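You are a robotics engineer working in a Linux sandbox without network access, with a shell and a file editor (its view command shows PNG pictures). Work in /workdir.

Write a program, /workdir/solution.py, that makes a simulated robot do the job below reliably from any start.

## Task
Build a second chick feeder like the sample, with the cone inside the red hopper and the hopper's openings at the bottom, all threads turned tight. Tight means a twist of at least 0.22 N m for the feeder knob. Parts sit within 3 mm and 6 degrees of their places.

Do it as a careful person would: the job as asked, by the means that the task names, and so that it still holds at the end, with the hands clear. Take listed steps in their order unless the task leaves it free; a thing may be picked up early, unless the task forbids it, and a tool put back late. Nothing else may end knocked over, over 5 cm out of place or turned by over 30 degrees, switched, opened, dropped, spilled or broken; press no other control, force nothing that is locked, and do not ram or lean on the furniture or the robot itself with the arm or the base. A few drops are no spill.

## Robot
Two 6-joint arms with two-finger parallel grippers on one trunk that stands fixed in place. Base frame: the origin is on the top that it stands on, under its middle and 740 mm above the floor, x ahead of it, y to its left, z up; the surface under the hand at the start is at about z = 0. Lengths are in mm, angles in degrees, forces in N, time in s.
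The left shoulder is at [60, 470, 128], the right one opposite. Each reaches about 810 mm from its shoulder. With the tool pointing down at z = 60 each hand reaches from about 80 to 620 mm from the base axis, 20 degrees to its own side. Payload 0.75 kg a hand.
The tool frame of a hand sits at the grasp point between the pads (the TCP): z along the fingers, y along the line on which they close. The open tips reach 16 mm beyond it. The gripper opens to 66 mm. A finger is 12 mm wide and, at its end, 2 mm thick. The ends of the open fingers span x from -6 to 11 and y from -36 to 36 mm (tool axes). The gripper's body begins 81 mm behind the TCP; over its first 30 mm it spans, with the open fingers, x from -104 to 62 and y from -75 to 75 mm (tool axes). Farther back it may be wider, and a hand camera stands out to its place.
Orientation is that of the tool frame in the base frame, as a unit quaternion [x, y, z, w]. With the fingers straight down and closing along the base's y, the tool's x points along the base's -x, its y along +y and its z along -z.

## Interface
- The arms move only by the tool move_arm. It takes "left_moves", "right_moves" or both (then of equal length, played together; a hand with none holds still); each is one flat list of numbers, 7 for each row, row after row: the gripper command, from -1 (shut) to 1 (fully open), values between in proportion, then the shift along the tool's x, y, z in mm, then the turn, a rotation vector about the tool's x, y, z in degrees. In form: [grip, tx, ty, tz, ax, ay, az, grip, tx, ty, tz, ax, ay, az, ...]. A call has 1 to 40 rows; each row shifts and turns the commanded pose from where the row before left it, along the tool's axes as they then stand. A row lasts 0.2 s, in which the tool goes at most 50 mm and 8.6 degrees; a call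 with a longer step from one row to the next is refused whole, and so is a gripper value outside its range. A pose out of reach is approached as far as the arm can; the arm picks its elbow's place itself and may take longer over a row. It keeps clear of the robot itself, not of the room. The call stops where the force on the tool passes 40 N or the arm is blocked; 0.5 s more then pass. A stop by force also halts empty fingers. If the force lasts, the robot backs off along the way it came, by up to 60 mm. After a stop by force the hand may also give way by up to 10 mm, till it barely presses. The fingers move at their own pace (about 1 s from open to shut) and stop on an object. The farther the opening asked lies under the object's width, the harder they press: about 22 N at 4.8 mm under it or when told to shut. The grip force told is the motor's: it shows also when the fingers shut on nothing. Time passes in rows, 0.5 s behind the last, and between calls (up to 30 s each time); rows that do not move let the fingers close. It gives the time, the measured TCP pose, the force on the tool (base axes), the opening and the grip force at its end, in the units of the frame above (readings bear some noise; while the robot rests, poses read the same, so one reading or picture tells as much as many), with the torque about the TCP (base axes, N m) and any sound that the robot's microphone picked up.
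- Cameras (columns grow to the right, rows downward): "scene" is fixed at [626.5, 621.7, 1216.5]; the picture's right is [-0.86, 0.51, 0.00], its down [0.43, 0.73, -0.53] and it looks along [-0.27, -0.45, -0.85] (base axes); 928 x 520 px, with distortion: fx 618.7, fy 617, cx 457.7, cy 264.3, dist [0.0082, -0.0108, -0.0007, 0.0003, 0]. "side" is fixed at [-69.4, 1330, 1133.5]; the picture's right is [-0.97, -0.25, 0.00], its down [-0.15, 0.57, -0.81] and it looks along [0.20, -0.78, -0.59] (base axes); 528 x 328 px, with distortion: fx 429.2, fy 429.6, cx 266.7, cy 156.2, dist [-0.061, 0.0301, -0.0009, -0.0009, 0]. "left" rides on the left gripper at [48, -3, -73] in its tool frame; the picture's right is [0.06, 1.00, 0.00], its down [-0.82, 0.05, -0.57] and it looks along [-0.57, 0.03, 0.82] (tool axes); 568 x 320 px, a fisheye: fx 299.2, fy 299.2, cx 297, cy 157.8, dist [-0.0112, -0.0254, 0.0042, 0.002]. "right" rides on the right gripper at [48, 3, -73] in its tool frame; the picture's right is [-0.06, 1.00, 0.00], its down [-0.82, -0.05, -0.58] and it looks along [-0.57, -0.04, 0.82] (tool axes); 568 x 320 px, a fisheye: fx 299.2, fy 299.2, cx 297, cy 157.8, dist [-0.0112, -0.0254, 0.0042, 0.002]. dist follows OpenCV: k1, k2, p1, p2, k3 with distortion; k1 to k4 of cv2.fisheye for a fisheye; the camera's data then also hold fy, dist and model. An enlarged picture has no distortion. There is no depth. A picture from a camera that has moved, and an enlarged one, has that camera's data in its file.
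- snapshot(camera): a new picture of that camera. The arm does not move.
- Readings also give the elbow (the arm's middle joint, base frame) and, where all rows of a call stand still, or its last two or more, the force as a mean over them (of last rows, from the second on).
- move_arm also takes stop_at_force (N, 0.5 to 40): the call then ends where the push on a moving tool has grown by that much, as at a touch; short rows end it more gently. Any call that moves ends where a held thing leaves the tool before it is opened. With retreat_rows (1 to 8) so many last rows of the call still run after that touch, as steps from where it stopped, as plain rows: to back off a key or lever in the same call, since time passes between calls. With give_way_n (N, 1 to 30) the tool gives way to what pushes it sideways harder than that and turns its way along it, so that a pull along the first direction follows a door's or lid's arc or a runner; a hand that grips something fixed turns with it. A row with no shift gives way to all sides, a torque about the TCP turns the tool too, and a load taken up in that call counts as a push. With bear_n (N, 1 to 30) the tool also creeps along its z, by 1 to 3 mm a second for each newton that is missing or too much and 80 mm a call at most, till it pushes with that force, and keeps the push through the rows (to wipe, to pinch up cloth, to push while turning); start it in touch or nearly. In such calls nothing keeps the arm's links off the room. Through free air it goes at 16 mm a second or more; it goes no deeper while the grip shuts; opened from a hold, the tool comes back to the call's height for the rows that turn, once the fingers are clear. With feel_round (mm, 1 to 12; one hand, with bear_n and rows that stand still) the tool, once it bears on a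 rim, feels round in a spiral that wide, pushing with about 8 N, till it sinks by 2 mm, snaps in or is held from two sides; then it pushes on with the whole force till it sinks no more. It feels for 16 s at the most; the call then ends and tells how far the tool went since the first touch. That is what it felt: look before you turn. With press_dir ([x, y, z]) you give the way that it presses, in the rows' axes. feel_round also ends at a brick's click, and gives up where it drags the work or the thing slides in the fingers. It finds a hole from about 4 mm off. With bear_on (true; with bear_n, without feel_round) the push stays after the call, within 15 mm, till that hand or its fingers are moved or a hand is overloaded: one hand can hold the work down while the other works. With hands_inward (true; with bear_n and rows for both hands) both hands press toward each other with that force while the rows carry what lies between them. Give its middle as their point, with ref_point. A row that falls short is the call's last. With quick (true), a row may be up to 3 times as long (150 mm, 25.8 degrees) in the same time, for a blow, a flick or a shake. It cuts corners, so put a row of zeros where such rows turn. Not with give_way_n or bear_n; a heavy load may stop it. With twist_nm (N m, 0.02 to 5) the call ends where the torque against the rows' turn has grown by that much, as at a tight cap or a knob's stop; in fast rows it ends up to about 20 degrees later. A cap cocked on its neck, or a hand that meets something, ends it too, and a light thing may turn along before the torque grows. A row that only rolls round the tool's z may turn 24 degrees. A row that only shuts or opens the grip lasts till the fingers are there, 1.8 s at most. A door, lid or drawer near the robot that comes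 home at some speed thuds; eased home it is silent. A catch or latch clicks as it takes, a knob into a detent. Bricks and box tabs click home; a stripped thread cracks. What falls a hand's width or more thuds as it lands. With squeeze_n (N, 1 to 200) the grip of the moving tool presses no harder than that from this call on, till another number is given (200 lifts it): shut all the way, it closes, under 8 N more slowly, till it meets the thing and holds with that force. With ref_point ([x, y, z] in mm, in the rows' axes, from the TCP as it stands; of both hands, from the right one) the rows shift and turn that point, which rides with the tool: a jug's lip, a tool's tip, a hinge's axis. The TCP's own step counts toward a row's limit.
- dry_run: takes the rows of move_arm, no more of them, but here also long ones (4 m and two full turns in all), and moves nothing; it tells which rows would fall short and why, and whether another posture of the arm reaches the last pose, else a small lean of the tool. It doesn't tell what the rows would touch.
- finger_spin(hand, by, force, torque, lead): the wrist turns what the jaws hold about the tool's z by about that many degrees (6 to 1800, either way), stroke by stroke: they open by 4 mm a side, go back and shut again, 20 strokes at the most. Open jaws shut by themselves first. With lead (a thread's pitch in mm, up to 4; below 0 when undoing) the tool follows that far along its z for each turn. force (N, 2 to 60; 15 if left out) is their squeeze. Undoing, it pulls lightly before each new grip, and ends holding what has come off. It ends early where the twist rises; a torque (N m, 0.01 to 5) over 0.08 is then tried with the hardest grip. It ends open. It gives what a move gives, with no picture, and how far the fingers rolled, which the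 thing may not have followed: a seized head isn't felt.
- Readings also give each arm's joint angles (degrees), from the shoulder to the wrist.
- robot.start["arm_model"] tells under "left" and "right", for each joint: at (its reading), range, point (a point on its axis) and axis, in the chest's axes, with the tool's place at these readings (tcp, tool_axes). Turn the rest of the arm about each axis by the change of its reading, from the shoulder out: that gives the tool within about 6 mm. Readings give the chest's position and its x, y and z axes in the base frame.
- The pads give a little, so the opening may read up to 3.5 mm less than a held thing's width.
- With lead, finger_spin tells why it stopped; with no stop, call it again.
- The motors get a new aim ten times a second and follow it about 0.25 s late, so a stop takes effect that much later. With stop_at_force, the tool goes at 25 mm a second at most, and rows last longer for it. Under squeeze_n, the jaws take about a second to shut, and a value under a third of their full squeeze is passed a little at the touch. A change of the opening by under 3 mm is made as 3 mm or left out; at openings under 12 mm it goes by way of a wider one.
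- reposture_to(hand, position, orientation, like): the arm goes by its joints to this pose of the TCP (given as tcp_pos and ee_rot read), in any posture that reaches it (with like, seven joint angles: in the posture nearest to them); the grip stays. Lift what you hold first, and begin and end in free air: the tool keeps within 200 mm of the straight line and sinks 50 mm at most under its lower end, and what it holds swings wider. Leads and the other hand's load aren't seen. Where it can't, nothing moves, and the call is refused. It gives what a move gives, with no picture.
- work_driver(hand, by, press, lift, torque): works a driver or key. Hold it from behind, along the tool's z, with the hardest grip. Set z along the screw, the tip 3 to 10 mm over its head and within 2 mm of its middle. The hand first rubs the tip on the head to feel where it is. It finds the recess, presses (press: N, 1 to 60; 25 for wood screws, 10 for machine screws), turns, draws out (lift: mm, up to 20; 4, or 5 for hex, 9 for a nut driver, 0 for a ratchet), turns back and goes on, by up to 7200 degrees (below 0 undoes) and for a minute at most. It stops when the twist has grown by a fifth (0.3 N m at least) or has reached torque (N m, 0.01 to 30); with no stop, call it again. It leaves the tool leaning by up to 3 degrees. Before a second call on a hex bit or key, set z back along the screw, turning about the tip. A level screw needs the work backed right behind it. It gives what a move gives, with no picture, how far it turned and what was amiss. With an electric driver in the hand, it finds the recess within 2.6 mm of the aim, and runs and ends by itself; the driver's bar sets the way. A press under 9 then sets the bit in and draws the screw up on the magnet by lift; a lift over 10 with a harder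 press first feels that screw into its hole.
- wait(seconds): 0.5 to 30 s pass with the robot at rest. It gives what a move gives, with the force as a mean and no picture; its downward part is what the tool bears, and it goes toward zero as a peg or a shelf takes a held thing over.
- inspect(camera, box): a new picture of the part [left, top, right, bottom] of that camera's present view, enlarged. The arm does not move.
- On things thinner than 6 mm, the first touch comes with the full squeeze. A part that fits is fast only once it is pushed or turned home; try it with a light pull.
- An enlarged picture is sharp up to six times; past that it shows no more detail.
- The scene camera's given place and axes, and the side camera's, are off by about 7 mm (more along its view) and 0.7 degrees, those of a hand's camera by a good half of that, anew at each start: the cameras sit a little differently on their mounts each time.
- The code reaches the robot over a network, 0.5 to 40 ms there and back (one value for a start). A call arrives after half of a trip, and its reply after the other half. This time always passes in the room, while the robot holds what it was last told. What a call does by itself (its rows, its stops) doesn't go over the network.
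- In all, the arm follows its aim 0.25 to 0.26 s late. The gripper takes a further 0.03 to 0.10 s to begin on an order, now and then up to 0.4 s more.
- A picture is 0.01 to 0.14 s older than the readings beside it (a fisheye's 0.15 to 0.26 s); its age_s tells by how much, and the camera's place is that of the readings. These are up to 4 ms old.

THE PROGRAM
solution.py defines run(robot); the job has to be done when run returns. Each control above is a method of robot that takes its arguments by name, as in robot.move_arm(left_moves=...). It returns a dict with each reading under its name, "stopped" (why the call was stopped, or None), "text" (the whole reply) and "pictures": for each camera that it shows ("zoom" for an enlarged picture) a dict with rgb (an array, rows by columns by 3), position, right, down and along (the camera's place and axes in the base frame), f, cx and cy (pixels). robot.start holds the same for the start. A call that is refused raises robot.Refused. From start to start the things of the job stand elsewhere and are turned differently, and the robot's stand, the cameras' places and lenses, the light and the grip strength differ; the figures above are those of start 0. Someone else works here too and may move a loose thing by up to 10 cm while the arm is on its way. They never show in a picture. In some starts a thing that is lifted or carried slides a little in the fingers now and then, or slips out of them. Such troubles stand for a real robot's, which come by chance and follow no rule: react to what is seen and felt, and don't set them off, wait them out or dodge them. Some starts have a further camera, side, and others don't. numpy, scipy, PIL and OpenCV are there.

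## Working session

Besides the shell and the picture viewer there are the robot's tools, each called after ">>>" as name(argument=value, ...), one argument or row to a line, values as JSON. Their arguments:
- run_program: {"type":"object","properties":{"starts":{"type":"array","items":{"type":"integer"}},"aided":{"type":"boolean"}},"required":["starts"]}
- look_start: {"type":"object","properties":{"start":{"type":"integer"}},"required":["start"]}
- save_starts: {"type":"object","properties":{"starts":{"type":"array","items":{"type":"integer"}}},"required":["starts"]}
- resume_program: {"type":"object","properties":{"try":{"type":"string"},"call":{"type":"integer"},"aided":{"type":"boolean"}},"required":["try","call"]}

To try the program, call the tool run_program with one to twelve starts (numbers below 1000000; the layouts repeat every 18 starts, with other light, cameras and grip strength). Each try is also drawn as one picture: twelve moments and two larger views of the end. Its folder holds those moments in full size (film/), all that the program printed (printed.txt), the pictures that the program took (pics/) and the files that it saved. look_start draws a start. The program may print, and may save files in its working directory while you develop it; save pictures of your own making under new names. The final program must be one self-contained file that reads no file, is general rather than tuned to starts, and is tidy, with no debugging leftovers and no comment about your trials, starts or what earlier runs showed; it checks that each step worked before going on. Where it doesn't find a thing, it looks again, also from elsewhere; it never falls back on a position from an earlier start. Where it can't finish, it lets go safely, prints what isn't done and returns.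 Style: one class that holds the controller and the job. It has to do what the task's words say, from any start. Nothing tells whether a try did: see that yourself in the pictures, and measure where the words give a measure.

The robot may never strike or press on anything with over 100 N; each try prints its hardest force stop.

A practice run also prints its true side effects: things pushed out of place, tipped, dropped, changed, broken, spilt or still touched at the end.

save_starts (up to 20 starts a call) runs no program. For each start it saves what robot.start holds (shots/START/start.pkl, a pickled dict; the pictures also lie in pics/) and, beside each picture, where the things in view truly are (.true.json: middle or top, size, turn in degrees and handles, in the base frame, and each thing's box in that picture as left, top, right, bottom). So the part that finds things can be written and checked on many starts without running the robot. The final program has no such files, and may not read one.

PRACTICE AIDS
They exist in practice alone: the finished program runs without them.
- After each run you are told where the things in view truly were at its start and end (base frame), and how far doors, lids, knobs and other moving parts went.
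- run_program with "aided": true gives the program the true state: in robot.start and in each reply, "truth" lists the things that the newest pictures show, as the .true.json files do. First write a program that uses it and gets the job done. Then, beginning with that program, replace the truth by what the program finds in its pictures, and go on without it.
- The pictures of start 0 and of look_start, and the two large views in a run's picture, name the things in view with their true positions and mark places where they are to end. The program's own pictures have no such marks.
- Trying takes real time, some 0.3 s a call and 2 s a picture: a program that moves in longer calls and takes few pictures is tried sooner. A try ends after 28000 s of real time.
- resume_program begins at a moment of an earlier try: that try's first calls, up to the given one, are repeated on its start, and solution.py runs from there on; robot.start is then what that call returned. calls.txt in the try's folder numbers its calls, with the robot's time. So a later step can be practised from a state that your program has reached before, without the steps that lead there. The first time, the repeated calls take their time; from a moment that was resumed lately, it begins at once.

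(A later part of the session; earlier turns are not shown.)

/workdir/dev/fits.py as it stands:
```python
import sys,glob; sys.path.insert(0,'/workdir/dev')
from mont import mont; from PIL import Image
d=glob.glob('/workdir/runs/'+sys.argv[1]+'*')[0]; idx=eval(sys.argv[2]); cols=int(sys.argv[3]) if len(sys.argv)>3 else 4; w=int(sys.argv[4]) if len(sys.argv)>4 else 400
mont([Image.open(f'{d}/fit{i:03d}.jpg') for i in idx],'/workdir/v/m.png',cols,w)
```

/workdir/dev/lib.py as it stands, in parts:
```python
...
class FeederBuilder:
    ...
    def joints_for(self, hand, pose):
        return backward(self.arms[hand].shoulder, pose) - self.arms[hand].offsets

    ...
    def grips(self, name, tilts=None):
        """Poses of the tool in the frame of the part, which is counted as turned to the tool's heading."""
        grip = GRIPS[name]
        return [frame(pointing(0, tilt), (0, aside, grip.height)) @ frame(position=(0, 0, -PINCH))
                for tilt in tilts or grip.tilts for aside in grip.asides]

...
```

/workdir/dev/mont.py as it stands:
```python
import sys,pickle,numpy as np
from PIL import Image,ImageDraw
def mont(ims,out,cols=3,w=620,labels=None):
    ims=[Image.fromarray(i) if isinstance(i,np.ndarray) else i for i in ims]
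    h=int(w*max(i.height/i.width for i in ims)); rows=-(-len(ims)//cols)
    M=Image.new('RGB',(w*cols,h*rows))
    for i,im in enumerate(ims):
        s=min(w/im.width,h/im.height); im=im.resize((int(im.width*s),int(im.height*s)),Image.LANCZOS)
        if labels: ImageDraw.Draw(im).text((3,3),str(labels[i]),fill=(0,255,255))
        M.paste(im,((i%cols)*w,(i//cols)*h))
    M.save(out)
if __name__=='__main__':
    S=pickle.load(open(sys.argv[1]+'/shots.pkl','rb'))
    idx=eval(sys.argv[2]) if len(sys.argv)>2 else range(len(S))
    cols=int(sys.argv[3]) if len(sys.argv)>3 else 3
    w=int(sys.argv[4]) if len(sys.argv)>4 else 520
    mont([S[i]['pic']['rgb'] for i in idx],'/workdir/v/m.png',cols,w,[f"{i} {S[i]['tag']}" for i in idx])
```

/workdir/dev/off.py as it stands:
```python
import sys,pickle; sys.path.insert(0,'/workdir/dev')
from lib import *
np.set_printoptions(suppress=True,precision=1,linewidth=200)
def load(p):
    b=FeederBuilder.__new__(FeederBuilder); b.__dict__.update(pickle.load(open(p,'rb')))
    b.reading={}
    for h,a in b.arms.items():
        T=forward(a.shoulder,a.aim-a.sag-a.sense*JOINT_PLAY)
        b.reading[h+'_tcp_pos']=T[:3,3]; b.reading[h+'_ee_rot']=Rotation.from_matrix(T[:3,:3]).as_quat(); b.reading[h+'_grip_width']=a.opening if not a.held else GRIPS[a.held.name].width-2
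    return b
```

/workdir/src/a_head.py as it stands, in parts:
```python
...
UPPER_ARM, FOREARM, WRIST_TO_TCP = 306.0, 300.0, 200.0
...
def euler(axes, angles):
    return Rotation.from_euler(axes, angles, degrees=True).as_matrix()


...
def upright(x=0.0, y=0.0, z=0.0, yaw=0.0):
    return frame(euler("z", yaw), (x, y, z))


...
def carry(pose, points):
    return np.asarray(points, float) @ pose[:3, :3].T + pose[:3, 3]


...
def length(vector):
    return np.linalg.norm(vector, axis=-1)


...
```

>>> run_program(
  starts=[54,55,56,57],
  aided=true,
)

```text
start 54: the program ran to its end; ended at 1113 s after 619 calls; force stops 0; side effects: none; picture: runs/039_start54/film.png
truly, at the start (base frame, mm): feeder dish middle [454.0, -128.0, 83.0], turned 85.0 degrees; guard bar middle [313.0, 325.0, 51.0], turned -90.0 degrees; guard bar middle [313.0, 275.0, 51.0], turned -90.0 degrees; guard bar middle [313.0, 225.0, 51.0], turned -90.0 degrees; guard bar middle [313.0, 175.0, 51.0], turned -90.0 degrees; guard bar middle [257.0, 300.0, 51.0], turned -90.0 degrees; guard bar middle [257.0, 250.0, 51.0], turned -90.0 degrees; guard bar middle [257.0, 200.0, 51.0], turned -90.0 degrees; spreader cone middle [406.0, 189.0, 24.0], turned -44.0 degrees; guard ring middle [194.0, -271.0, 6.0], turned 143.0 degrees; hopper tube middle [482.0, 387.0, 63.0], turned -151.0 degrees; hopper lid middle [227.0, -59.0, 12.0], turned -122.0 degrees; feeder knob middle [360.0, -393.0, 16.0], turned -58.0 degrees; sample feeder middle [620.0, 140.0, 91.0], turned -80.0 degrees; sample sign middle [610.0, -90.0, 30.0], turned -94.0 degrees
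truly, at the end (base frame, mm): feeder dish middle [321.0, 40.0, 83.0], turned 108.0 degrees; guard bar middle [313.0, 325.0, 51.0], turned -90.0 degrees; guard bar middle [313.0, 275.0, 51.0], turned -90.0 degrees; guard bar middle [313.0, 225.0, 51.0], turned -90.0 degrees; guard bar middle [313.0, 175.0, 51.0], turned -90.0 degrees; guard bar middle [257.0, 300.0, 51.0], turned -90.0 degrees; guard bar middle [257.0, 250.0, 51.0], turned -90.0 degrees; guard bar middle [257.0, 200.0, 51.0], turned -90.0 degrees; spreader cone middle [430.0, 201.0, 24.0], turned 84.0 degrees; guard ring middle [194.0, -271.0, 6.0], turned 143.0 degrees; hopper tube middle [128.0, 33.0, 63.0], turned -138.0 degrees; hopper lid middle [342.0, 479.0, 12.0], turned 47.0 degrees; feeder knob middle [119.0, 203.0, 16.0], turned -10.0 degrees
knob ([329.0, -166.0, 16.0], 'tilt', 90) -> True ([128.0, 263.0, 16.0], 'tilt', 0)
lid ([371.0, -248.0, 12.0], 'tilt', 180) -> True ([342.0, 479.0, 12.0], 'tilt', 0)
Setback: the tube is the other way round.
Setback: the tube is the other way round.
tube ([201.0, -57.0, 28.0], 'tilt', 90) -> True ([128.0, 33.0, 63.0], 'tilt', 0)
cone ([421.0, 403.0, 16.0], 'tilt', 108) -> True ([430.0, 201.0, 24.0], 'tilt', 0)
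knob ([488.0, 303.0, 16.0], 'tilt', 85) -> True ([119.0, 203.0, 16.0], 'tilt', 0)

start 55: the program ran to its end; ended at 742 s after 421 calls; force stops 0; side effects: none; picture: runs/039_start55/film.png
truly, at the start (base frame, mm): feeder dish middle [247.0, 113.0, 83.0], turned -127.0 degrees; guard bar middle [313.0, 425.0, 51.0], turned -90.0 degrees; guard bar middle [313.0, 375.0, 51.0], turned -90.0 degrees; guard bar middle [313.0, 325.0, 51.0], turned -90.0 degrees; guard bar middle [313.0, 275.0, 51.0], turned -90.0 degrees; guard bar middle [257.0, 400.0, 51.0], turned -90.0 degrees; guard bar middle [257.0, 350.0, 51.0], turned -90.0 degrees; guard bar middle [257.0, 300.0, 51.0], turned -90.0 degrees; spreader cone middle [430.0, 322.0, 24.0], turned -44.0 degrees; guard ring middle [209.0, -243.0, 6.0], turned 146.0 degrees; hopper tube middle [376.0, 411.0, 63.0], turned 65.0 degrees; hopper lid middle [560.0, -150.0, 12.0], turned -58.0 degrees; feeder knob middle [325.0, -52.0, 16.0], turned -149.0 degrees; sample feeder middle [620.0, 240.0, 91.0], turned -80.0 degrees
truly, at the end (base frame, mm): feeder dish middle [247.0, 113.0, 83.0], turned -127.0 degrees; guard bar middle [313.0, 425.0, 51.0], turned -90.0 degrees; guard bar middle [313.0, 375.0, 51.0], turned -90.0 degrees; guard bar middle [313.0, 325.0, 51.0], turned -90.0 degrees; guard bar middle [313.0, 275.0, 51.0], turned -90.0 degrees; guard bar middle [257.0, 400.0, 51.0], turned -90.0 degrees; guard bar middle [257.0, 350.0, 51.0], turned -90.0 degrees; guard bar middle [257.0, 300.0, 51.0], turned -90.0 degrees; spreader cone middle [429.0, 280.0, 24.0], turned 83.0 degrees; guard ring middle [209.0, -243.0, 6.0], turned 146.0 degrees; hopper tube middle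 [439.0, 448.0, 63.0], turned -169.0 degrees; hopper lid middle [129.0, -7.0, 12.0], turned 50.0 degrees; feeder knob middle [129.0, 221.0, 16.0], turned 79.0 degrees
knob ([428.0, -109.0, 16.0], 'tilt', 180) -> True ([148.0, 310.0, 16.0], 'tilt', 0)
tube ([415.0, 180.0, 28.0], 'tilt', 90) -> True ([439.0, 448.0, 63.0], 'tilt', 0)
cone ([358.0, 164.0, 16.0], 'tilt', 109) -> True ([429.0, 280.0, 24.0], 'tilt', 0)

start 56: the program ran to its end; ended at 1108 s after 571 calls; force stops 0; side effects: none; picture: runs/039_start56/film.png
truly, at the start (base frame, mm): feeder dish middle [315.0, 35.0, 83.0], turned -158.0 degrees; guard bar middle [313.0, 325.0, 51.0], turned -90.0 degrees; guard bar middle [313.0, 275.0, 51.0], turned -90.0 degrees; guard bar middle [313.0, 225.0, 51.0], turned -90.0 degrees; guard bar middle [313.0, 175.0, 51.0], turned -90.0 degrees; guard bar middle [257.0, 300.0, 51.0], turned -90.0 degrees; guard bar middle [257.0, 250.0, 51.0], turned -90.0 degrees; guard bar middle [257.0, 200.0, 51.0], turned -90.0 degrees; spreader cone middle [437.0, 209.0, 24.0], turned -30.0 degrees; guard ring middle [340.0, -353.0, 6.0], turned -91.0 degrees; hopper tube middle [136.0, 163.0, 63.0], turned -101.0 degrees; hopper lid middle [299.0, -159.0, 12.0], turned 77.0 degrees; feeder knob middle [439.0, -139.0, 16.0], turned 159.0 degrees; sample feeder middle [620.0, 140.0, 91.0], turned -80.0 degrees; sample sign middle [610.0, -90.0, 30.0], turned -94.0 degrees
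truly, at the end (base frame, mm): feeder dish middle [315.0, 35.0, 83.0], turned -158.0 degrees; guard bar middle [313.0, 325.0, 51.0], turned -90.0 degrees; guard bar middle [313.0, 275.0, 51.0], turned -90.0 degrees; guard bar middle [313.0, 225.0, 51.0], turned -90.0 degrees; guard bar middle [313.0, 175.0, 51.0], turned -90.0 degrees; guard bar middle [257.0, 300.0, 51.0], turned -90.0 degrees; guard bar middle [257.0, 250.0, 51.0], turned -90.0 degrees; guard bar middle [257.0, 200.0, 51.0], turned -90.0 degrees; spreader cone middle [126.0, 43.0, 24.0], turned -59.0 degrees; guard ring middle [340.0, -353.0, 6.0], turned -91.0 degrees; hopper tube middle [128.0, 258.0, 63.0], turned 67.0 degrees; hopper lid middle [443.0, 475.0, 12.0], turned 2.0 degrees; feeder knob middle [388.0, 283.0, 17.0], turned 85.0 degrees
knob ([136.0, -74.0, 16.0], 'tilt', 85) -> True ([250.0, 456.0, 16.0], 'tilt', 0)
lid ([487.0, 388.0, 12.0], 'tilt', 180) -> True ([443.0, 475.0, 12.0], 'tilt', 0)
tube ([166.0, 3.0, 28.0], 'tilt', 90) -> True ([128.0, 258.0, 63.0], 'tilt', 0)
cone ([438.0, 237.0, 16.0], 'tilt', 109) -> True ([126.0, 43.0, 24.0], 'tilt', 0)
Setback: no hand can get at the fallen knob.
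knob ([388.0, 283.0, 17.0], 'tilt', 125) -> lost ([388.0, 283.0, 17.0], 'tilt', 125)

start 57: the program ran to its end; ended at 1102 s after 621 calls; force stops 0; side effects: none; picture: runs/039_start57/film.png
truly, at the start (base frame, mm): feeder dish middle [277.0, -94.0, 83.0], turned 60.0 degrees; guard bar middle [263.0, 275.0, 51.0], turned -90.0 degrees; guard bar middle [263.0, 225.0, 51.0], turned -90.0 degrees; guard bar middle [263.0, 175.0, 51.0], turned -90.0 degrees; guard bar middle [263.0, 125.0, 51.0], turned -90.0 degrees; guard bar middle [207.0, 250.0, 51.0], turned -90.0 degrees; guard bar middle [207.0, 200.0, 51.0], turned -90.0 degrees; guard bar middle [207.0, 150.0, 51.0], turned -90.0 degrees; spreader cone middle [422.0, 143.0, 24.0], turned 139.0 degrees; guard ring middle [245.0, -361.0, 6.0], turned 97.0 degrees; hopper tube middle [103.0, 304.0, 63.0], turned -121.0 degrees; hopper lid middle [441.0, -265.0, 12.0], turned 61.0 degrees; feeder knob middle [455.0, -153.0, 16.0], turned -115.0 degrees; sample feeder middle [570.0, 90.0, 91.0], turned -80.0 degrees; sample sign middle [560.0, -140.0, 30.0], turned -94.0 degrees
truly, at the end (base frame, mm): feeder dish middle [183.0, -24.0, 83.0], turned 75.0 degrees; guard bar middle [263.0, 275.0, 51.0], turned -90.0 degrees; guard bar middle [263.0, 225.0, 51.0], turned -90.0 degrees; guard bar middle [263.0, 175.0, 51.0], turned -90.0 degrees; guard bar middle [263.0, 125.0, 51.0], turned -90.0 degrees; guard bar middle [207.0, 250.0, 51.0], turned -90.0 degrees; guard bar middle [207.0, 200.0, 51.0], turned -90.0 degrees; guard bar middle [207.0, 150.0, 51.0], turned -90.0 degrees; spreader cone middle [114.0, -262.0, 24.0], turned -72.0 degrees; guard ring middle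 [245.0, -361.0, 6.0], turned 97.0 degrees; hopper tube middle [340.0, 40.0, 63.0], turned -52.0 degrees; hopper lid middle [117.0, 102.0, 12.0], turned -7.0 degrees; feeder knob middle [434.0, -383.0, 16.0], turned 142.0 degrees; sample sign middle [560.0, -140.0, 30.0], turned -94.0 degrees; oyster shell tin middle [648.0, 273.0, 593.0], turned -80.0 degrees
knob ([296.0, -170.0, 16.0], 'tilt', 85) -> True ([420.0, -395.0, 16.0], 'tilt', 0)
lid ([356.0, -163.0, 64.0], 'tilt', 107) -> True ([117.0, 102.0, 12.0], 'tilt', 0)
tube ([440.0, 265.0, 28.0], 'tilt', 90) -> True ([340.0, 40.0, 63.0], 'tilt', 0)
Setback: the cone isn't where it was.
cone ([421.0, 196.0, 16.0], 'tilt', 108) -> True ([114.0, -262.0, 24.0], 'tilt', 0)
```

```bash
cd /workdir; grep -n "TEST\|reversed\|RESULT\|RAISED pick " runs/039_start54/log.txt | cut -c1-160; echo; awk '/TEST knob 10/,0' runs/039_start56/log.txt | head -50 | cut -c1-170
```

```text
53:=== TEST knob 68.81
68:   reversed? True -0.381 0.000 [ 323.5 -177.7   16.5] yaw 142.5 lean 90.0
74:   reversed? False 0.000 -0.403 [ 340.7 -153.7   16.7] yaw -36.0 lean 90.0
76:   reversed? False 0.000 -0.410 [ 340.9 -153.7   16.7] yaw -35.6 lean 89.9
86:   reversed? False 0.000 -0.423 [ 433.2 -218.7   16. ] yaw -18.2 lean 90.2
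88:   reversed? False 0.000 -0.424 [ 433.1 -218.8   16.1] yaw -136.8 lean 90.1
101:   reversed? False 0.000 -0.408 [131.   -4.6   0.4] yaw 111.3 lean 0.1
103:   reversed? False 0.000 -0.429 [131.   -4.5   0.8] yaw 111.4 lean 0.0
112:RESULT True ([128.0, 263.0, 16.0], 'tilt', 0)
113:=== TEST lid 108.36
128:   reversed? True 0.000 0.225 [ 374.3 -248.5   -1.3] yaw -118.5 lean 0.0
134:   reversed? False 0.056 -0.013 [ 375.1 -248.2   24. ] yaw 61.3 lean 179.9
136:   reversed? False 0.178 -0.022 [ 375.2 -248.2   23.9] yaw 61.3 lean 179.9
146:   reversed? False -0.033 -0.298 [ 431.7 -220.8   28.6] yaw -161.7 lean 90.1
148:   reversed? False -0.040 -0.307 [ 431.6 -220.6   28.3] yaw -160.5 lean 90.2
161:   reversed? False 0.000 -0.166 [140.7  -4.7   0.9] yaw 110.3 lean 0.1
163:   reversed? False 0.000 -0.098 [140.6  -4.7   1.2] yaw 113.2 lean 0.1
172:RESULT True ([342.0, 479.0, 12.0], 'tilt', 0)
173:=== TEST tube 75.94
187:   reversed? False 0.011 -0.017 [148.1 -87.   27.8] yaw 116.7 lean 89.8
193:   reversed? False 0.005 -0.013 [147.1 -86.6  27.6] yaw 116.5 lean 89.8
195:   reversed? True -0.003 0.005 [147.2 -86.7  27.9] yaw 116.5 lean 89.8
196:   RAISED pick the tube is the other way round
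202:   reversed? True 0.000 0.014 [259.7 -28.4  28.4] yaw -63.1 lean 90.1
203:   RAISED pick the tube is the other way round
209:   reversed? False 0.000 -0.011 [148.  -85.9  29.3] yaw 118.8 lean 90.4
211:   reversed? False 0.000 -0.009 [148.1 -85.9  28.9] yaw 118.1 lean 90.2
221:   reversed? False 0.000 -0.014 [ 477.1 -187.1   28.4] yaw 44.9 lean 90.4
223:   reversed? False 0.000 -0.014 [ 476.9 -187.2   28.7] yaw 45.2 lean 90.8
236:   reversed? False 0.000 -0.004 [140.   -4.2   0.5] yaw 111.8 lean 0.0
238:   reversed? False 0.000 -0.005 [139.6  -4.3   1.8] yaw 119.5 lean 0.1
247:RESULT True ([128.0, 33.0, 63.0], 'tilt', 0)
248:=== TEST cone 89.72
290:RESULT True ([430.0, 201.0, 24.0], 'tilt', 0)
291:=== TEST knob 104.07
294:   reversed? False 0.000 -0.399 [130.5 263.8   0.8] yaw -70.0 lean 0.5
296:   reversed? False 0.000 -0.420 [131.1 263.8   0.7] yaw -69.2 lean 0.5
308:   reversed? False 0.209 0.000 [480.  293.3  13.7] yaw 39.4 lean 84.6
313:   reversed? False 0.000 -0.333 [479.2 293.8  13. ] yaw 16.3 lean 84.8
315:   reversed? False 0.000 -0.277 [479.6 293.7  13.1] yaw -2.1 lean 84.8
328:   reversed? False 0.000 -0.441 [121.1 201.5   0.2] yaw 27.5 lean 0.1
330:   reversed? False 0.000 -0.438 [121.1 201.8  -0.2] yaw 29.3 lean 0.1
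339:RESULT True ([119.0, 203.0, 16.0], 'tilt', 0)

=== TEST knob 101.23
[452 t769] pick left knob [246. 460.   0.] [-6.  0. 21.] 
   fit81 knob 0.97 n267 [248.5 457.5  -0.7] yaw -1.8 lean 0.4 d [ 2.3 -2.7 -0.7]
   reversed? False 0.000 -0.425 [248.5 457.5  -0.7] yaw -1.8 lean 0.4
   fit82 knob 0.97 n273 [248.4 457.7  -0.5] yaw -2.8 lean 0.5 d [-0.1  0.2  0.2]
   reversed? False 0.000 -0.426 [248.4 457.7  -0.5] yaw -2.8 lean 0.5
[459 t784] advance left [250. 464.  21.]  8 
    -> 0.4 tool [250.3 464.3  20.9] F [0.8 0.4 2.4] w 53.8
    -> None tool [252.5 464.5  52.7] F [-0.3 -0.3 -3. ] w 32.8 part [250.8 458.4  31.7] yaw -108.3 lean 1.1
   DROP knob [431.  271.8  57.8] yaw -119.4 lean 101.3
TRUTH ([388.0, 283.0, 17.0], 'tilt', 125)
[476 t815] find knob [  0.   0. 151.]
[478 t822] find_fallen left  knob
   anyhow83 knob 0s [390. 288.  17.]
   fit84 knob 0.51 n303 [403.5 283.7  13.4] yaw 161.7 lean 76.7 d [0.7 0.6 0.2]
   anyhow85 knob 2s [328. 187.  20.] [328. 212.  17.]
   fit86 knob 0.54 n126 [314.5 180.1   3.2] yaw 82.9 lean 89.8 d [  0.7  -6.6 -16.8]
   fit87 knob 0.43 n115 [343.6 209.7  12.3] yaw -20.5 lean 90.7 d [ 1.  -2.1 -4.7]
   fit88 knob 0.30 n277 [388.2 289.8  -0. ] yaw 134.6 lean 0.1 d [-0.6  0.9 -0. ]
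[485 t842] find_fallen right  knob
   anyhow89 knob 1s [397. 284.  17.] [648. 588.  12.]
   fit90 knob 0.57 n215 [392.4 264.2  23.7] yaw -105.5 lean 97.1 d [ 0.3 -6.2  4.8]
   fit91 knob 0.43 n65 [657.3 583.   -1.6] yaw -0.2 lean 6.5 d [ 9.8 -3.4  1. ]
   anyhow92 knob 3s [405. 269.  19.] [276. 201.  36.]
   fit93 knob 0.57 n220 [388.  273.   18.5] yaw 149.7 lean 90.4 d [-9.2 16.3 -1.1]
   fit94 knob 0.42 n122 [268.6 197.6  42.8] yaw -74.6 lean 90.1 d [4.7 4.4 6.4]
   fit95 knob 0.35 n215 [395.2 289.8   1.7] yaw -80.2 lean 0.1 d [ 0.4 -2.1  1.7]
[493 t868] find_fallen left  knob
   anyhow96 knob 0s
   anyhow97 knob 5s [363.  94.  30.] [262.  13.  29.] [344. 338.  17.]
   fit98 knob 0.33 n141 [353.5  81.4  34. ] yaw -139.5 lean 101.1 d [ 1.5 -4.1  1.2]
   fit99 knob 0.38 n92 [248.1   3.9  29.5] yaw -146.8 lean 98.3 d [-2.8 -0.2 -1.2]
   fit100 knob 0.49 n93 [327.5 323.9   6.8] yaw 95.6 lean 83.9 d [-16.5  -0.1  -8.8]
[498 t883] find_fallen left  knob
   anyhow101 knob 1s [389. 286.  15.]
   fit102 knob 0.55 n200 [375.9 290.7  13.8] yaw 17.7 lean 83.1 d [0.9 0.7 0.2]
   anyhow103 knob 3s [243. 184.  35.]
   fit104 knob 0.42 n140 [264.6 183.8  34.3] yaw 177.5 lean 89.0 d [ 7.1  0.2 -0.2]
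   fit105 knob 0.28 n186 [389.3 285.9  -0.3] yaw 146.0 lean 0.1 d [ 0.4 -0.  -0.3]
[503 t898] find_fallen left  knob
   anyhow106 knob 0s
   anyhow107 knob 4s [265.  -6.  36.] [361. 204.  13.]
   fit108 knob 0.31 n122 [249.7 -11.8  27.9] yaw 34.2 lean 89.4 d [-4.3  3.4 -7.9]
   fit109 knob 0.39 n144 [358.5 181.9  18.9] yaw -91.8 lean 99.8 d [-0.7 -8.4  3.8]
   fit110 knob 0.27 n178 [391.7 282.3   0.2] yaw 179.9 lean 0.1 d [-0.1 -0.6  0.2]
[508 t914] find_fallen left  knob
   anyhow111 knob 1s [386. 294.  16.] [335. 268.  15.]
   fit112 knob 0.55 n216 [399.8 281.6  18.4] yaw -33.0 lean 99.1 d [ 0.4 -6.9 -0.3]
   fit113 knob 0.51 n78 [305.6 292.   -5.8] yaw -172.2 lean 103.2 d [-15.9  27.5 -24.4]
   anyhow114 knob 3s
```

```bash
cd /workdir && for r in 55 56 57; do grep -n "TEST\|reversed\|RESULT\|RAISED pick " runs/039_start$r/log.txt | cut -c1-160; done
```

```text
33:=== TEST knob 86.14
54:   reversed? True 0.000 0.550 [ 430.7 -107.5    2.8] yaw 137.3 lean 0.2
60:   reversed? False 0.550 0.000 [ 429.8 -112.5   27.9] yaw -42.5 lean 179.4
62:   reversed? False 0.550 0.000 [ 429.8 -112.4   27.7] yaw -43.7 lean 179.4
72:   reversed? False 0.000 -0.363 [ 426.7 -217.    13.2] yaw 36.6 lean 90.3
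74:   reversed? False 0.000 -0.371 [ 426.5 -216.9   12.8] yaw 68.2 lean 90.3
87:   reversed? False 0.000 -0.450 [132.9  -4.1  -0.2] yaw 111.5 lean 0.2
89:   reversed? False 0.000 -0.450 [132.8  -4.3  -0.5] yaw 111.7 lean 0.2
98:RESULT True ([148.0, 310.0, 16.0], 'tilt', 0)
99:=== TEST lid 111.81
112:=== TEST tube 77.9
126:   reversed? False 0.013 -0.016 [440.  123.9  28.8] yaw -106.3 lean 90.0
131:   reversed? False 0.000 -0.005 [440.3 123.9  29.1] yaw 18.2 lean 90.0
133:   reversed? False 0.000 -0.002 [440.6 124.   29.3] yaw 7.0 lean 90.0
146:   reversed? False 0.000 0.000 [444.8 448.4   0.6] yaw -77.7 lean 0.3
148:   reversed? False 0.000 0.000 [445.  448.5   0.7] yaw -75.8 lean 0.3
157:RESULT True ([439.0, 448.0, 63.0], 'tilt', 0)
158:=== TEST cone 68.84
210:RESULT True ([429.0, 280.0, 24.0], 'tilt', 0)
211:=== TEST knob 106.15
214:   reversed? False 0.000 -0.449 [149.3 312.3   0.6] yaw -61.6 lean 0.1
216:   reversed? False 0.000 -0.438 [149.1 312.3   0.9] yaw -57.1 lean 0.1
35:=== TEST knob 62.43
51:   reversed? True -0.285 0.000 [128.6 -76.2  17.4] yaw -127.9 lean 95.6
56:   reversed? False 0.000 -0.293 [152.3 -64.5  12.3] yaw 43.8 lean 84.5
58:   reversed? False 0.000 -0.327 [152.7 -64.6  13. ] yaw 22.0 lean 84.5
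71:   reversed? False 0.000 -0.450 [129.   -8.4   0.9] yaw 111.3 lean 0.0
73:   reversed? False 0.000 -0.450 [128.9  -8.1   0.5] yaw 112.7 lean 0.0
82:RESULT True ([250.0, 456.0, 16.0], 'tilt', 0)
83:=== TEST lid 104.83
98:   reversed? True 0.000 0.373 [488.1 393.2  -2.7] yaw -173.7 lean 0.3
104:   reversed? False 0.395 0.000 [485.3 392.2  21.1] yaw 6.3 lean 179.4
106:   reversed? False 0.351 0.000 [485.5 392.3  21.1] yaw 5.8 lean 179.5
116:   reversed? False 0.000 -0.269 [440.5 363.8  28.3] yaw -0.0 lean 90.1
118:   reversed? False 0.000 -0.338 [440.5 363.9  28.2] yaw -0.9 lean 90.1
131:   reversed? False 0.000 -0.166 [438.5 479.3  -0.8] yaw -43.9 lean 0.4
133:   reversed? False 0.000 -0.107 [438.3 479.3  -0.7] yaw -43.9 lean 0.5
142:RESULT True ([443.0, 475.0, 12.0], 'tilt', 0)
143:=== TEST tube 52.77
157:   reversed? False 0.031 -0.013 [170.6 -54.6  26.8] yaw -117.5 lean 90.2
162:   reversed? False 0.000 -0.014 [169.1 -58.2  29. ] yaw -120.3 lean 90.2
164:   reversed? False 0.000 -0.013 [169.3 -58.2  28.7] yaw -119.9 lean 90.2
177:   reversed? False 0.000 -0.007 [131.3 262.2  -0.4] yaw -146.4 lean 0.4
179:   reversed? False 0.000 -0.007 [131.3 262.   -0.6] yaw -146.4 lean 0.4
188:RESULT True ([128.0, 258.0, 63.0], 'tilt', 0)
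189:=== TEST cone 77.85
241:RESULT True ([126.0, 43.0, 24.0], 'tilt', 0)
242:=== TEST knob 101.23
245:   reversed? False 0.000 -0.425 [248.5 457.5  -0.7] yaw -1.8 lean 0.4
247:   reversed? False 0.000 -0.426 [248.4 457.7  -0.5] yaw -2.8 lean 0.5
304:   reversed? False 0.550 0.000 [242.4 336.8  14.2] yaw 21.7 lean 80.1
364:RESULT lost ([388.0, 283.0, 17.0], 'tilt', 125)
59:=== TEST knob 63.1
74:   reversed? True -0.392 0.000 [ 288.3 -171.2   17.8] yaw -164.0 lean 95.5
79:   reversed? False 0.000 -0.350 [ 315.6 -164.8   14.9] yaw 8.1 lean 84.8
81:   reversed? False 0.000 -0.330 [ 315.5 -164.7   14.8] yaw 16.2 lean 84.8
94:   reversed? False 0.000 -0.444 [ 430.5 -389.6   -0.4] yaw 43.1 lean 0.2
96:   reversed? False 0.000 -0.436 [ 430.5 -389.1   -0.1] yaw 43.1 lean 0.1
105:RESULT True ([420.0, -395.0, 16.0], 'tilt', 0)
106:=== TEST lid 106.94
121:   reversed? True 0.000 0.333 [ 344.5 -112.9   -1.8] yaw -120.9 lean 0.2
127:   reversed? False 0.297 0.000 [ 344.1 -111.8   20.9] yaw 59.2 lean 179.5
129:   reversed? False 0.311 0.000 [ 344.  -111.7   21.7] yaw 59.2 lean 179.4
139:   reversed? False 0.000 -0.306 [449.7 284.6  27.8] yaw 136.8 lean 89.6
141:   reversed? False 0.000 -0.425 [449.6 284.8  27.6] yaw 137.4 lean 89.6
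154:   reversed? False 0.000 -0.167 [122.5  99.3   0.3] yaw 129.1 lean 0.1
156:   reversed? False 0.000 -0.111 [122.4  99.6  -0.5] yaw 133.7 lean 0.2
165:RESULT True ([117.0, 102.0, 12.0], 'tilt', 0)
166:=== TEST tube 49.54
185:   reversed? True -0.017 0.024 [496.8 237.2  29.5] yaw -65.3 lean 90.6
191:   reversed? False 0.000 -0.012 [387.4 297.1  27.8] yaw 24.8 lean 90.3
193:   reversed? False 0.000 -0.010 [387.5 297.   27.7] yaw 27.6 lean 90.3
203:   reversed? False 0.000 -0.008 [504.2 312.5  25.9] yaw -4.5 lean 90.1
205:   reversed? False 0.000 -0.008 [504.1 312.7  26.4] yaw -5.4 lean 90.3
218:   reversed? False 0.000 -0.007 [346.1  42.4   0.5] yaw -85.8 lean 0.2
220:   reversed? False 0.000 -0.007 [346.4  42.2   0.9] yaw -85.7 lean 0.2
229:RESULT True ([340.0, 40.0, 63.0], 'tilt', 0)
230:=== TEST cone 69.47
270:   RAISED pick the cone isn't where it was
313:RESULT True ([114.0, -262.0, 24.0], 'tilt', 0)
314:=== TEST knob 108.78
317:   reversed? False 0.000 -0.439 [ 428.  -391.5    0.6] yaw 9.7 lean 0.1
319:   reversed? False 0.000 -0.422 [ 428.3 -391.8    0.5] yaw 9.4 lean 0.1
```

```bash
cd /workdir && sed -n 296,312p runs/039_start56/log.txt | cut -c1-160; sed -n 258,275p runs/039_start57/log.txt | cut -c1-160
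```

```text
   fit118 knob 0.42 n93 [402.5 229.2  14.1] yaw 167.8 lean 89.0 d [-2.3 -4.7 -9.7]
   fit119 knob 0.50 n118 [657.6   4.4  -3.5] yaw 116.4 lean 78.7 d [ -1.8  -1.3 -19. ]
   anyhow120 knob 6s [254. 334.  12.] [391. 257.  10.] [319.  91.  31.]
   fit121 knob 0.70 n75 [242.4 336.8  14.2] yaw 21.7 lean 80.1 d [3.2 2.7 4.6]
   fit122 knob 0.43 n137 [401.9 248.6   4.8] yaw -127.3 lean 89.9 d [-2.8 -3.1 -5.4]
   fit123 knob 0.35 n157 [334.7  86.9  30. ] yaw 152.9 lean 89.5 d [ 2.7  1.7 -0.6]
   -> find_fallen 0.7 [242.4 336.8  14.2] yaw 21.7 lean 80.1
   fit124 knob 0.33 n137 [394.2 278.8  -0.3] yaw -110.5 lean 0.1 d [ -0.6 -10.1  -0.3]
   reversed? False 0.550 0.000 [242.4 336.8  14.2] yaw 21.7 lean 80.1
   -> find False
[521 t931] pick_fallen knob [320.  38. 151.]
[521 t931] lay_handy knob
   RAISED lay_handy no hand can get at the fallen knob
   RAISED pick_fallen no hand can get at the fallen knob
[521 t931] find knob [  0.   0. 151.]
[523 t954] find_fallen left  knob
   anyhow125 knob 1s [387. 288.  17.] [352. 308.  21.] [355. 269.  18.]
   TEXT 503 left hand out of reach, approached as far as the arm can: row 1 (row 1: the arm would meet the robot's body; short by 3.0 mm and 1.0 degrees)
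[503 t901] advance left [ 133. -170.   44.] 
   TEXT 504 left hand out of reach, approached as far as the arm can: row 1 (row 1: the arm would meet the robot's body; short by 3.0 mm and 0.0 degrees)
   TEXT 505 left hand out of reach, approached as far as the arm can: row 1 (row 1: the arm would meet the robot's body; short by 3.0 mm and 0.0 degrees)
   TEXT 506 left hand out of reach, approached as far as the arm can: row 1 (row 1: the arm would meet the robot's body; short by 3.0 mm and 0.0 degrees)
    -> 158.8 tool [ 152.8 -160.4  203.1] F [ 1.   6.1 -1.1] w 16.8 part [ 159.3 -162.   158.8] yaw -20.6 lean 1.5
   TEXT 508 heard: thud
   TEXT 509 left hand out of reach, approached as far as the arm can: row 1 (row 1: the arm would meet the robot's body; short by 11.0 mm and 1.0 degrees)
[509 t906] plan cone [187. -23.  10.]
   -> right tilt 45.0 aside 0.0 short 0 merit 20.96 head 60.02
[509 t906] pick right cone [ 139. -173.    0.] [-6.  0. 46.]  32 0
   fit97 cone 0.20 n176 [ 118.1 -190.7   -0.2] yaw -23.1 lean 0.0 d [-21.2 -17.5  -0.2]
   RAISED pick the cone isn't where it was
[513 t924] find cone [ 0.  0. 10.]
[515 t928] find_fallen right  cone
   anyhow98 cone 0s [ 156. -193.   13.]
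   fit99 cone 0.99 n188 [ 160.2 -170.6   23.3] yaw 75.5 lean 108.6 d [-0.7 -0.1  3. ]
   -> find_fallen 0.99 [ 160.2 -170.6   23.3] yaw 75.5 lean 108.6
```

```bash
cd /workdir && sed -n 246,260p runs/039_start57/log.txt | cut -c1-260; grep -l "robot's body\|other arm" runs/*/log.txt | tr '\n' ' '; grep -h "TEXT.*out of reach" runs/03[0-9]*/log.txt | sed 's/.*(row [0-9]*: //; s/;.*//' | sort | uniq -c; python3 dev/fits.py 039_start56 "[121,84,90]" 3 520
```

```text
   -> find False
[485 t866] pick_fallen cone [187. -23.  10.]
[485 t866] pick left cone [415. 178.  22.] [-8.  0. 44.] 
   fit94 cone 0.91 n197 [414.2 179.7  21.6] yaw -119.7 lean 108.6 d [-0.8  1.5 -0.8]
   fit95 cone 0.99 n199 [414.5 179.6  21.5] yaw -117.2 lean 108.7 d [ 0.3 -0.  -0.2]
[491 t880] advance left [432. 220.  15.]  8 
    -> 0.3 tool [432.6 220.4  15.1] F [-0.2 -0.4  0.9] w 28.9
    -> None tool [433.8 219.9  47.4] F [ 0.8 -0.1 -2.3] w 16.8 part [416.2 179.   54.5] yaw -111.6 lean 108.6
[499 t891] put_aside left
[499 t891] put_down left [ 139. -173.    0.]
   TEXT 500 left hand out of reach, approached as far as the arm can: row 32 (row 32: the arm would meet the robot's body; short by 15.0 mm and 2.0 degrees)
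   fit96 cone 1.00 n155 [35.4  0.1 27.4] yaw -179.5 lean 118.2 d [-0.4  0.4 -0.1]
   TEXT 503 left hand out of reach, approached as far as the arm can: row 1 (row 1: the arm would meet the robot's body; short by 3.0 mm and 1.0 degrees)
[503 t901] advance left [ 133. -170.   44.] 
   TEXT 504 left hand out of reach, approached as far as the arm can: row 1 (row 1: the arm would meet the robot's body; short by 3.0 mm and 0.0 degrees)
runs/039_start57/log.txt       2 joint 5 at its end (1 is at the shoulder)
      6 the arm would meet the robot's body
```

View /workdir/v/m.png

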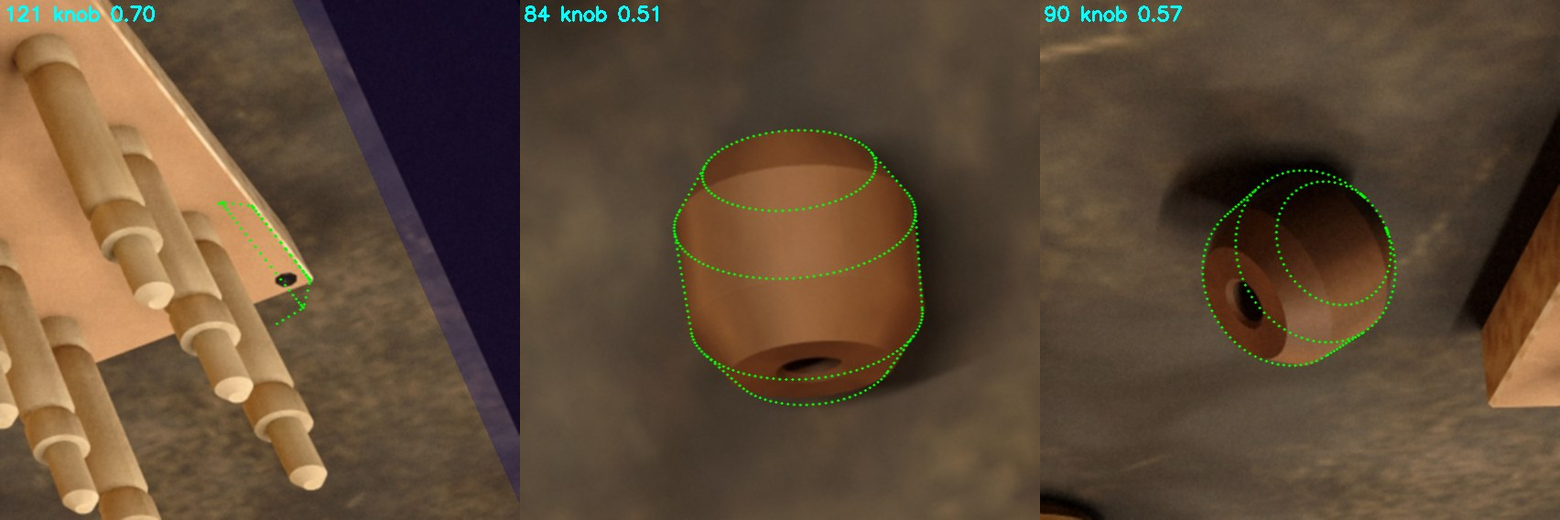

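```bash
cd /workdir/dev; cat > c3.py <<'EOF'
from off import *
b=load('/workdir/runs/039_start57/state_485.pkl')
g=b.grips('cone',(62,))[0]
for yaw in (-20.6,):
    T=upright(159.3,-162,158.8,yaw)@g; print(T[:3,3])
    T=upright(159.3,-162,158.8,yaw+180)@g; print(T[:3,3])
for yaw,p in ((-20.6,(159.3,-162,158.8)),(-20.6,(139,-173,158.8)),(-20.6,(139,-173,0))):
    T=upright(*p,yaw)@g; j=b.joints_for('left',T); a=b.arms['left']
    az,rise=(j+a.offsets)[:2]; el=a.shoulder+UPPER_ARM*euler('ZY',[az,-rise])[:,0]; wr=carry(T,(0,0,-200))
    L=np.linspace(el,wr,50); print(j,el,wr,length(L[:,:2]).min(),L[length(L[:,:2]).argmin()])
EOF
python3 c3.py; grep -n "^50[0-9]" ../runs/039_start57/calls.txt | cut -c1-200 | head -5
```

```text
[ 151.9 -159.2  203. ]
[ 166.7 -164.8  203. ]
[-96.9  26.7  20.4  58.   81.6 -78.2] [ 24.9 198.8 265. ] [-13.4 -97.1 296.9] 1.043763368863343 [ -0.9  -0.5 286.5]
[-98.8  16.2  -0.1  57.6  88.1 -70.4] [ 12.9 179.9 212.8] [ -33.7 -108.1  296.9] 16.03956161491997 [-15.6   3.6 264.3]
[-98.8  15.8  29.5  62.   73.9 -97.3] [ 12.8 179.3 210.7] [ -33.7 -108.1  138.1] 16.026152257110244 [-15.7   3.3 166.2]
500:500 898.3 s move_arm
501:501 899.2 s move_arm
502:502 899.2 s inspect
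503:503 900.6 s move_arm
504:504 901.4 s move_arm
```

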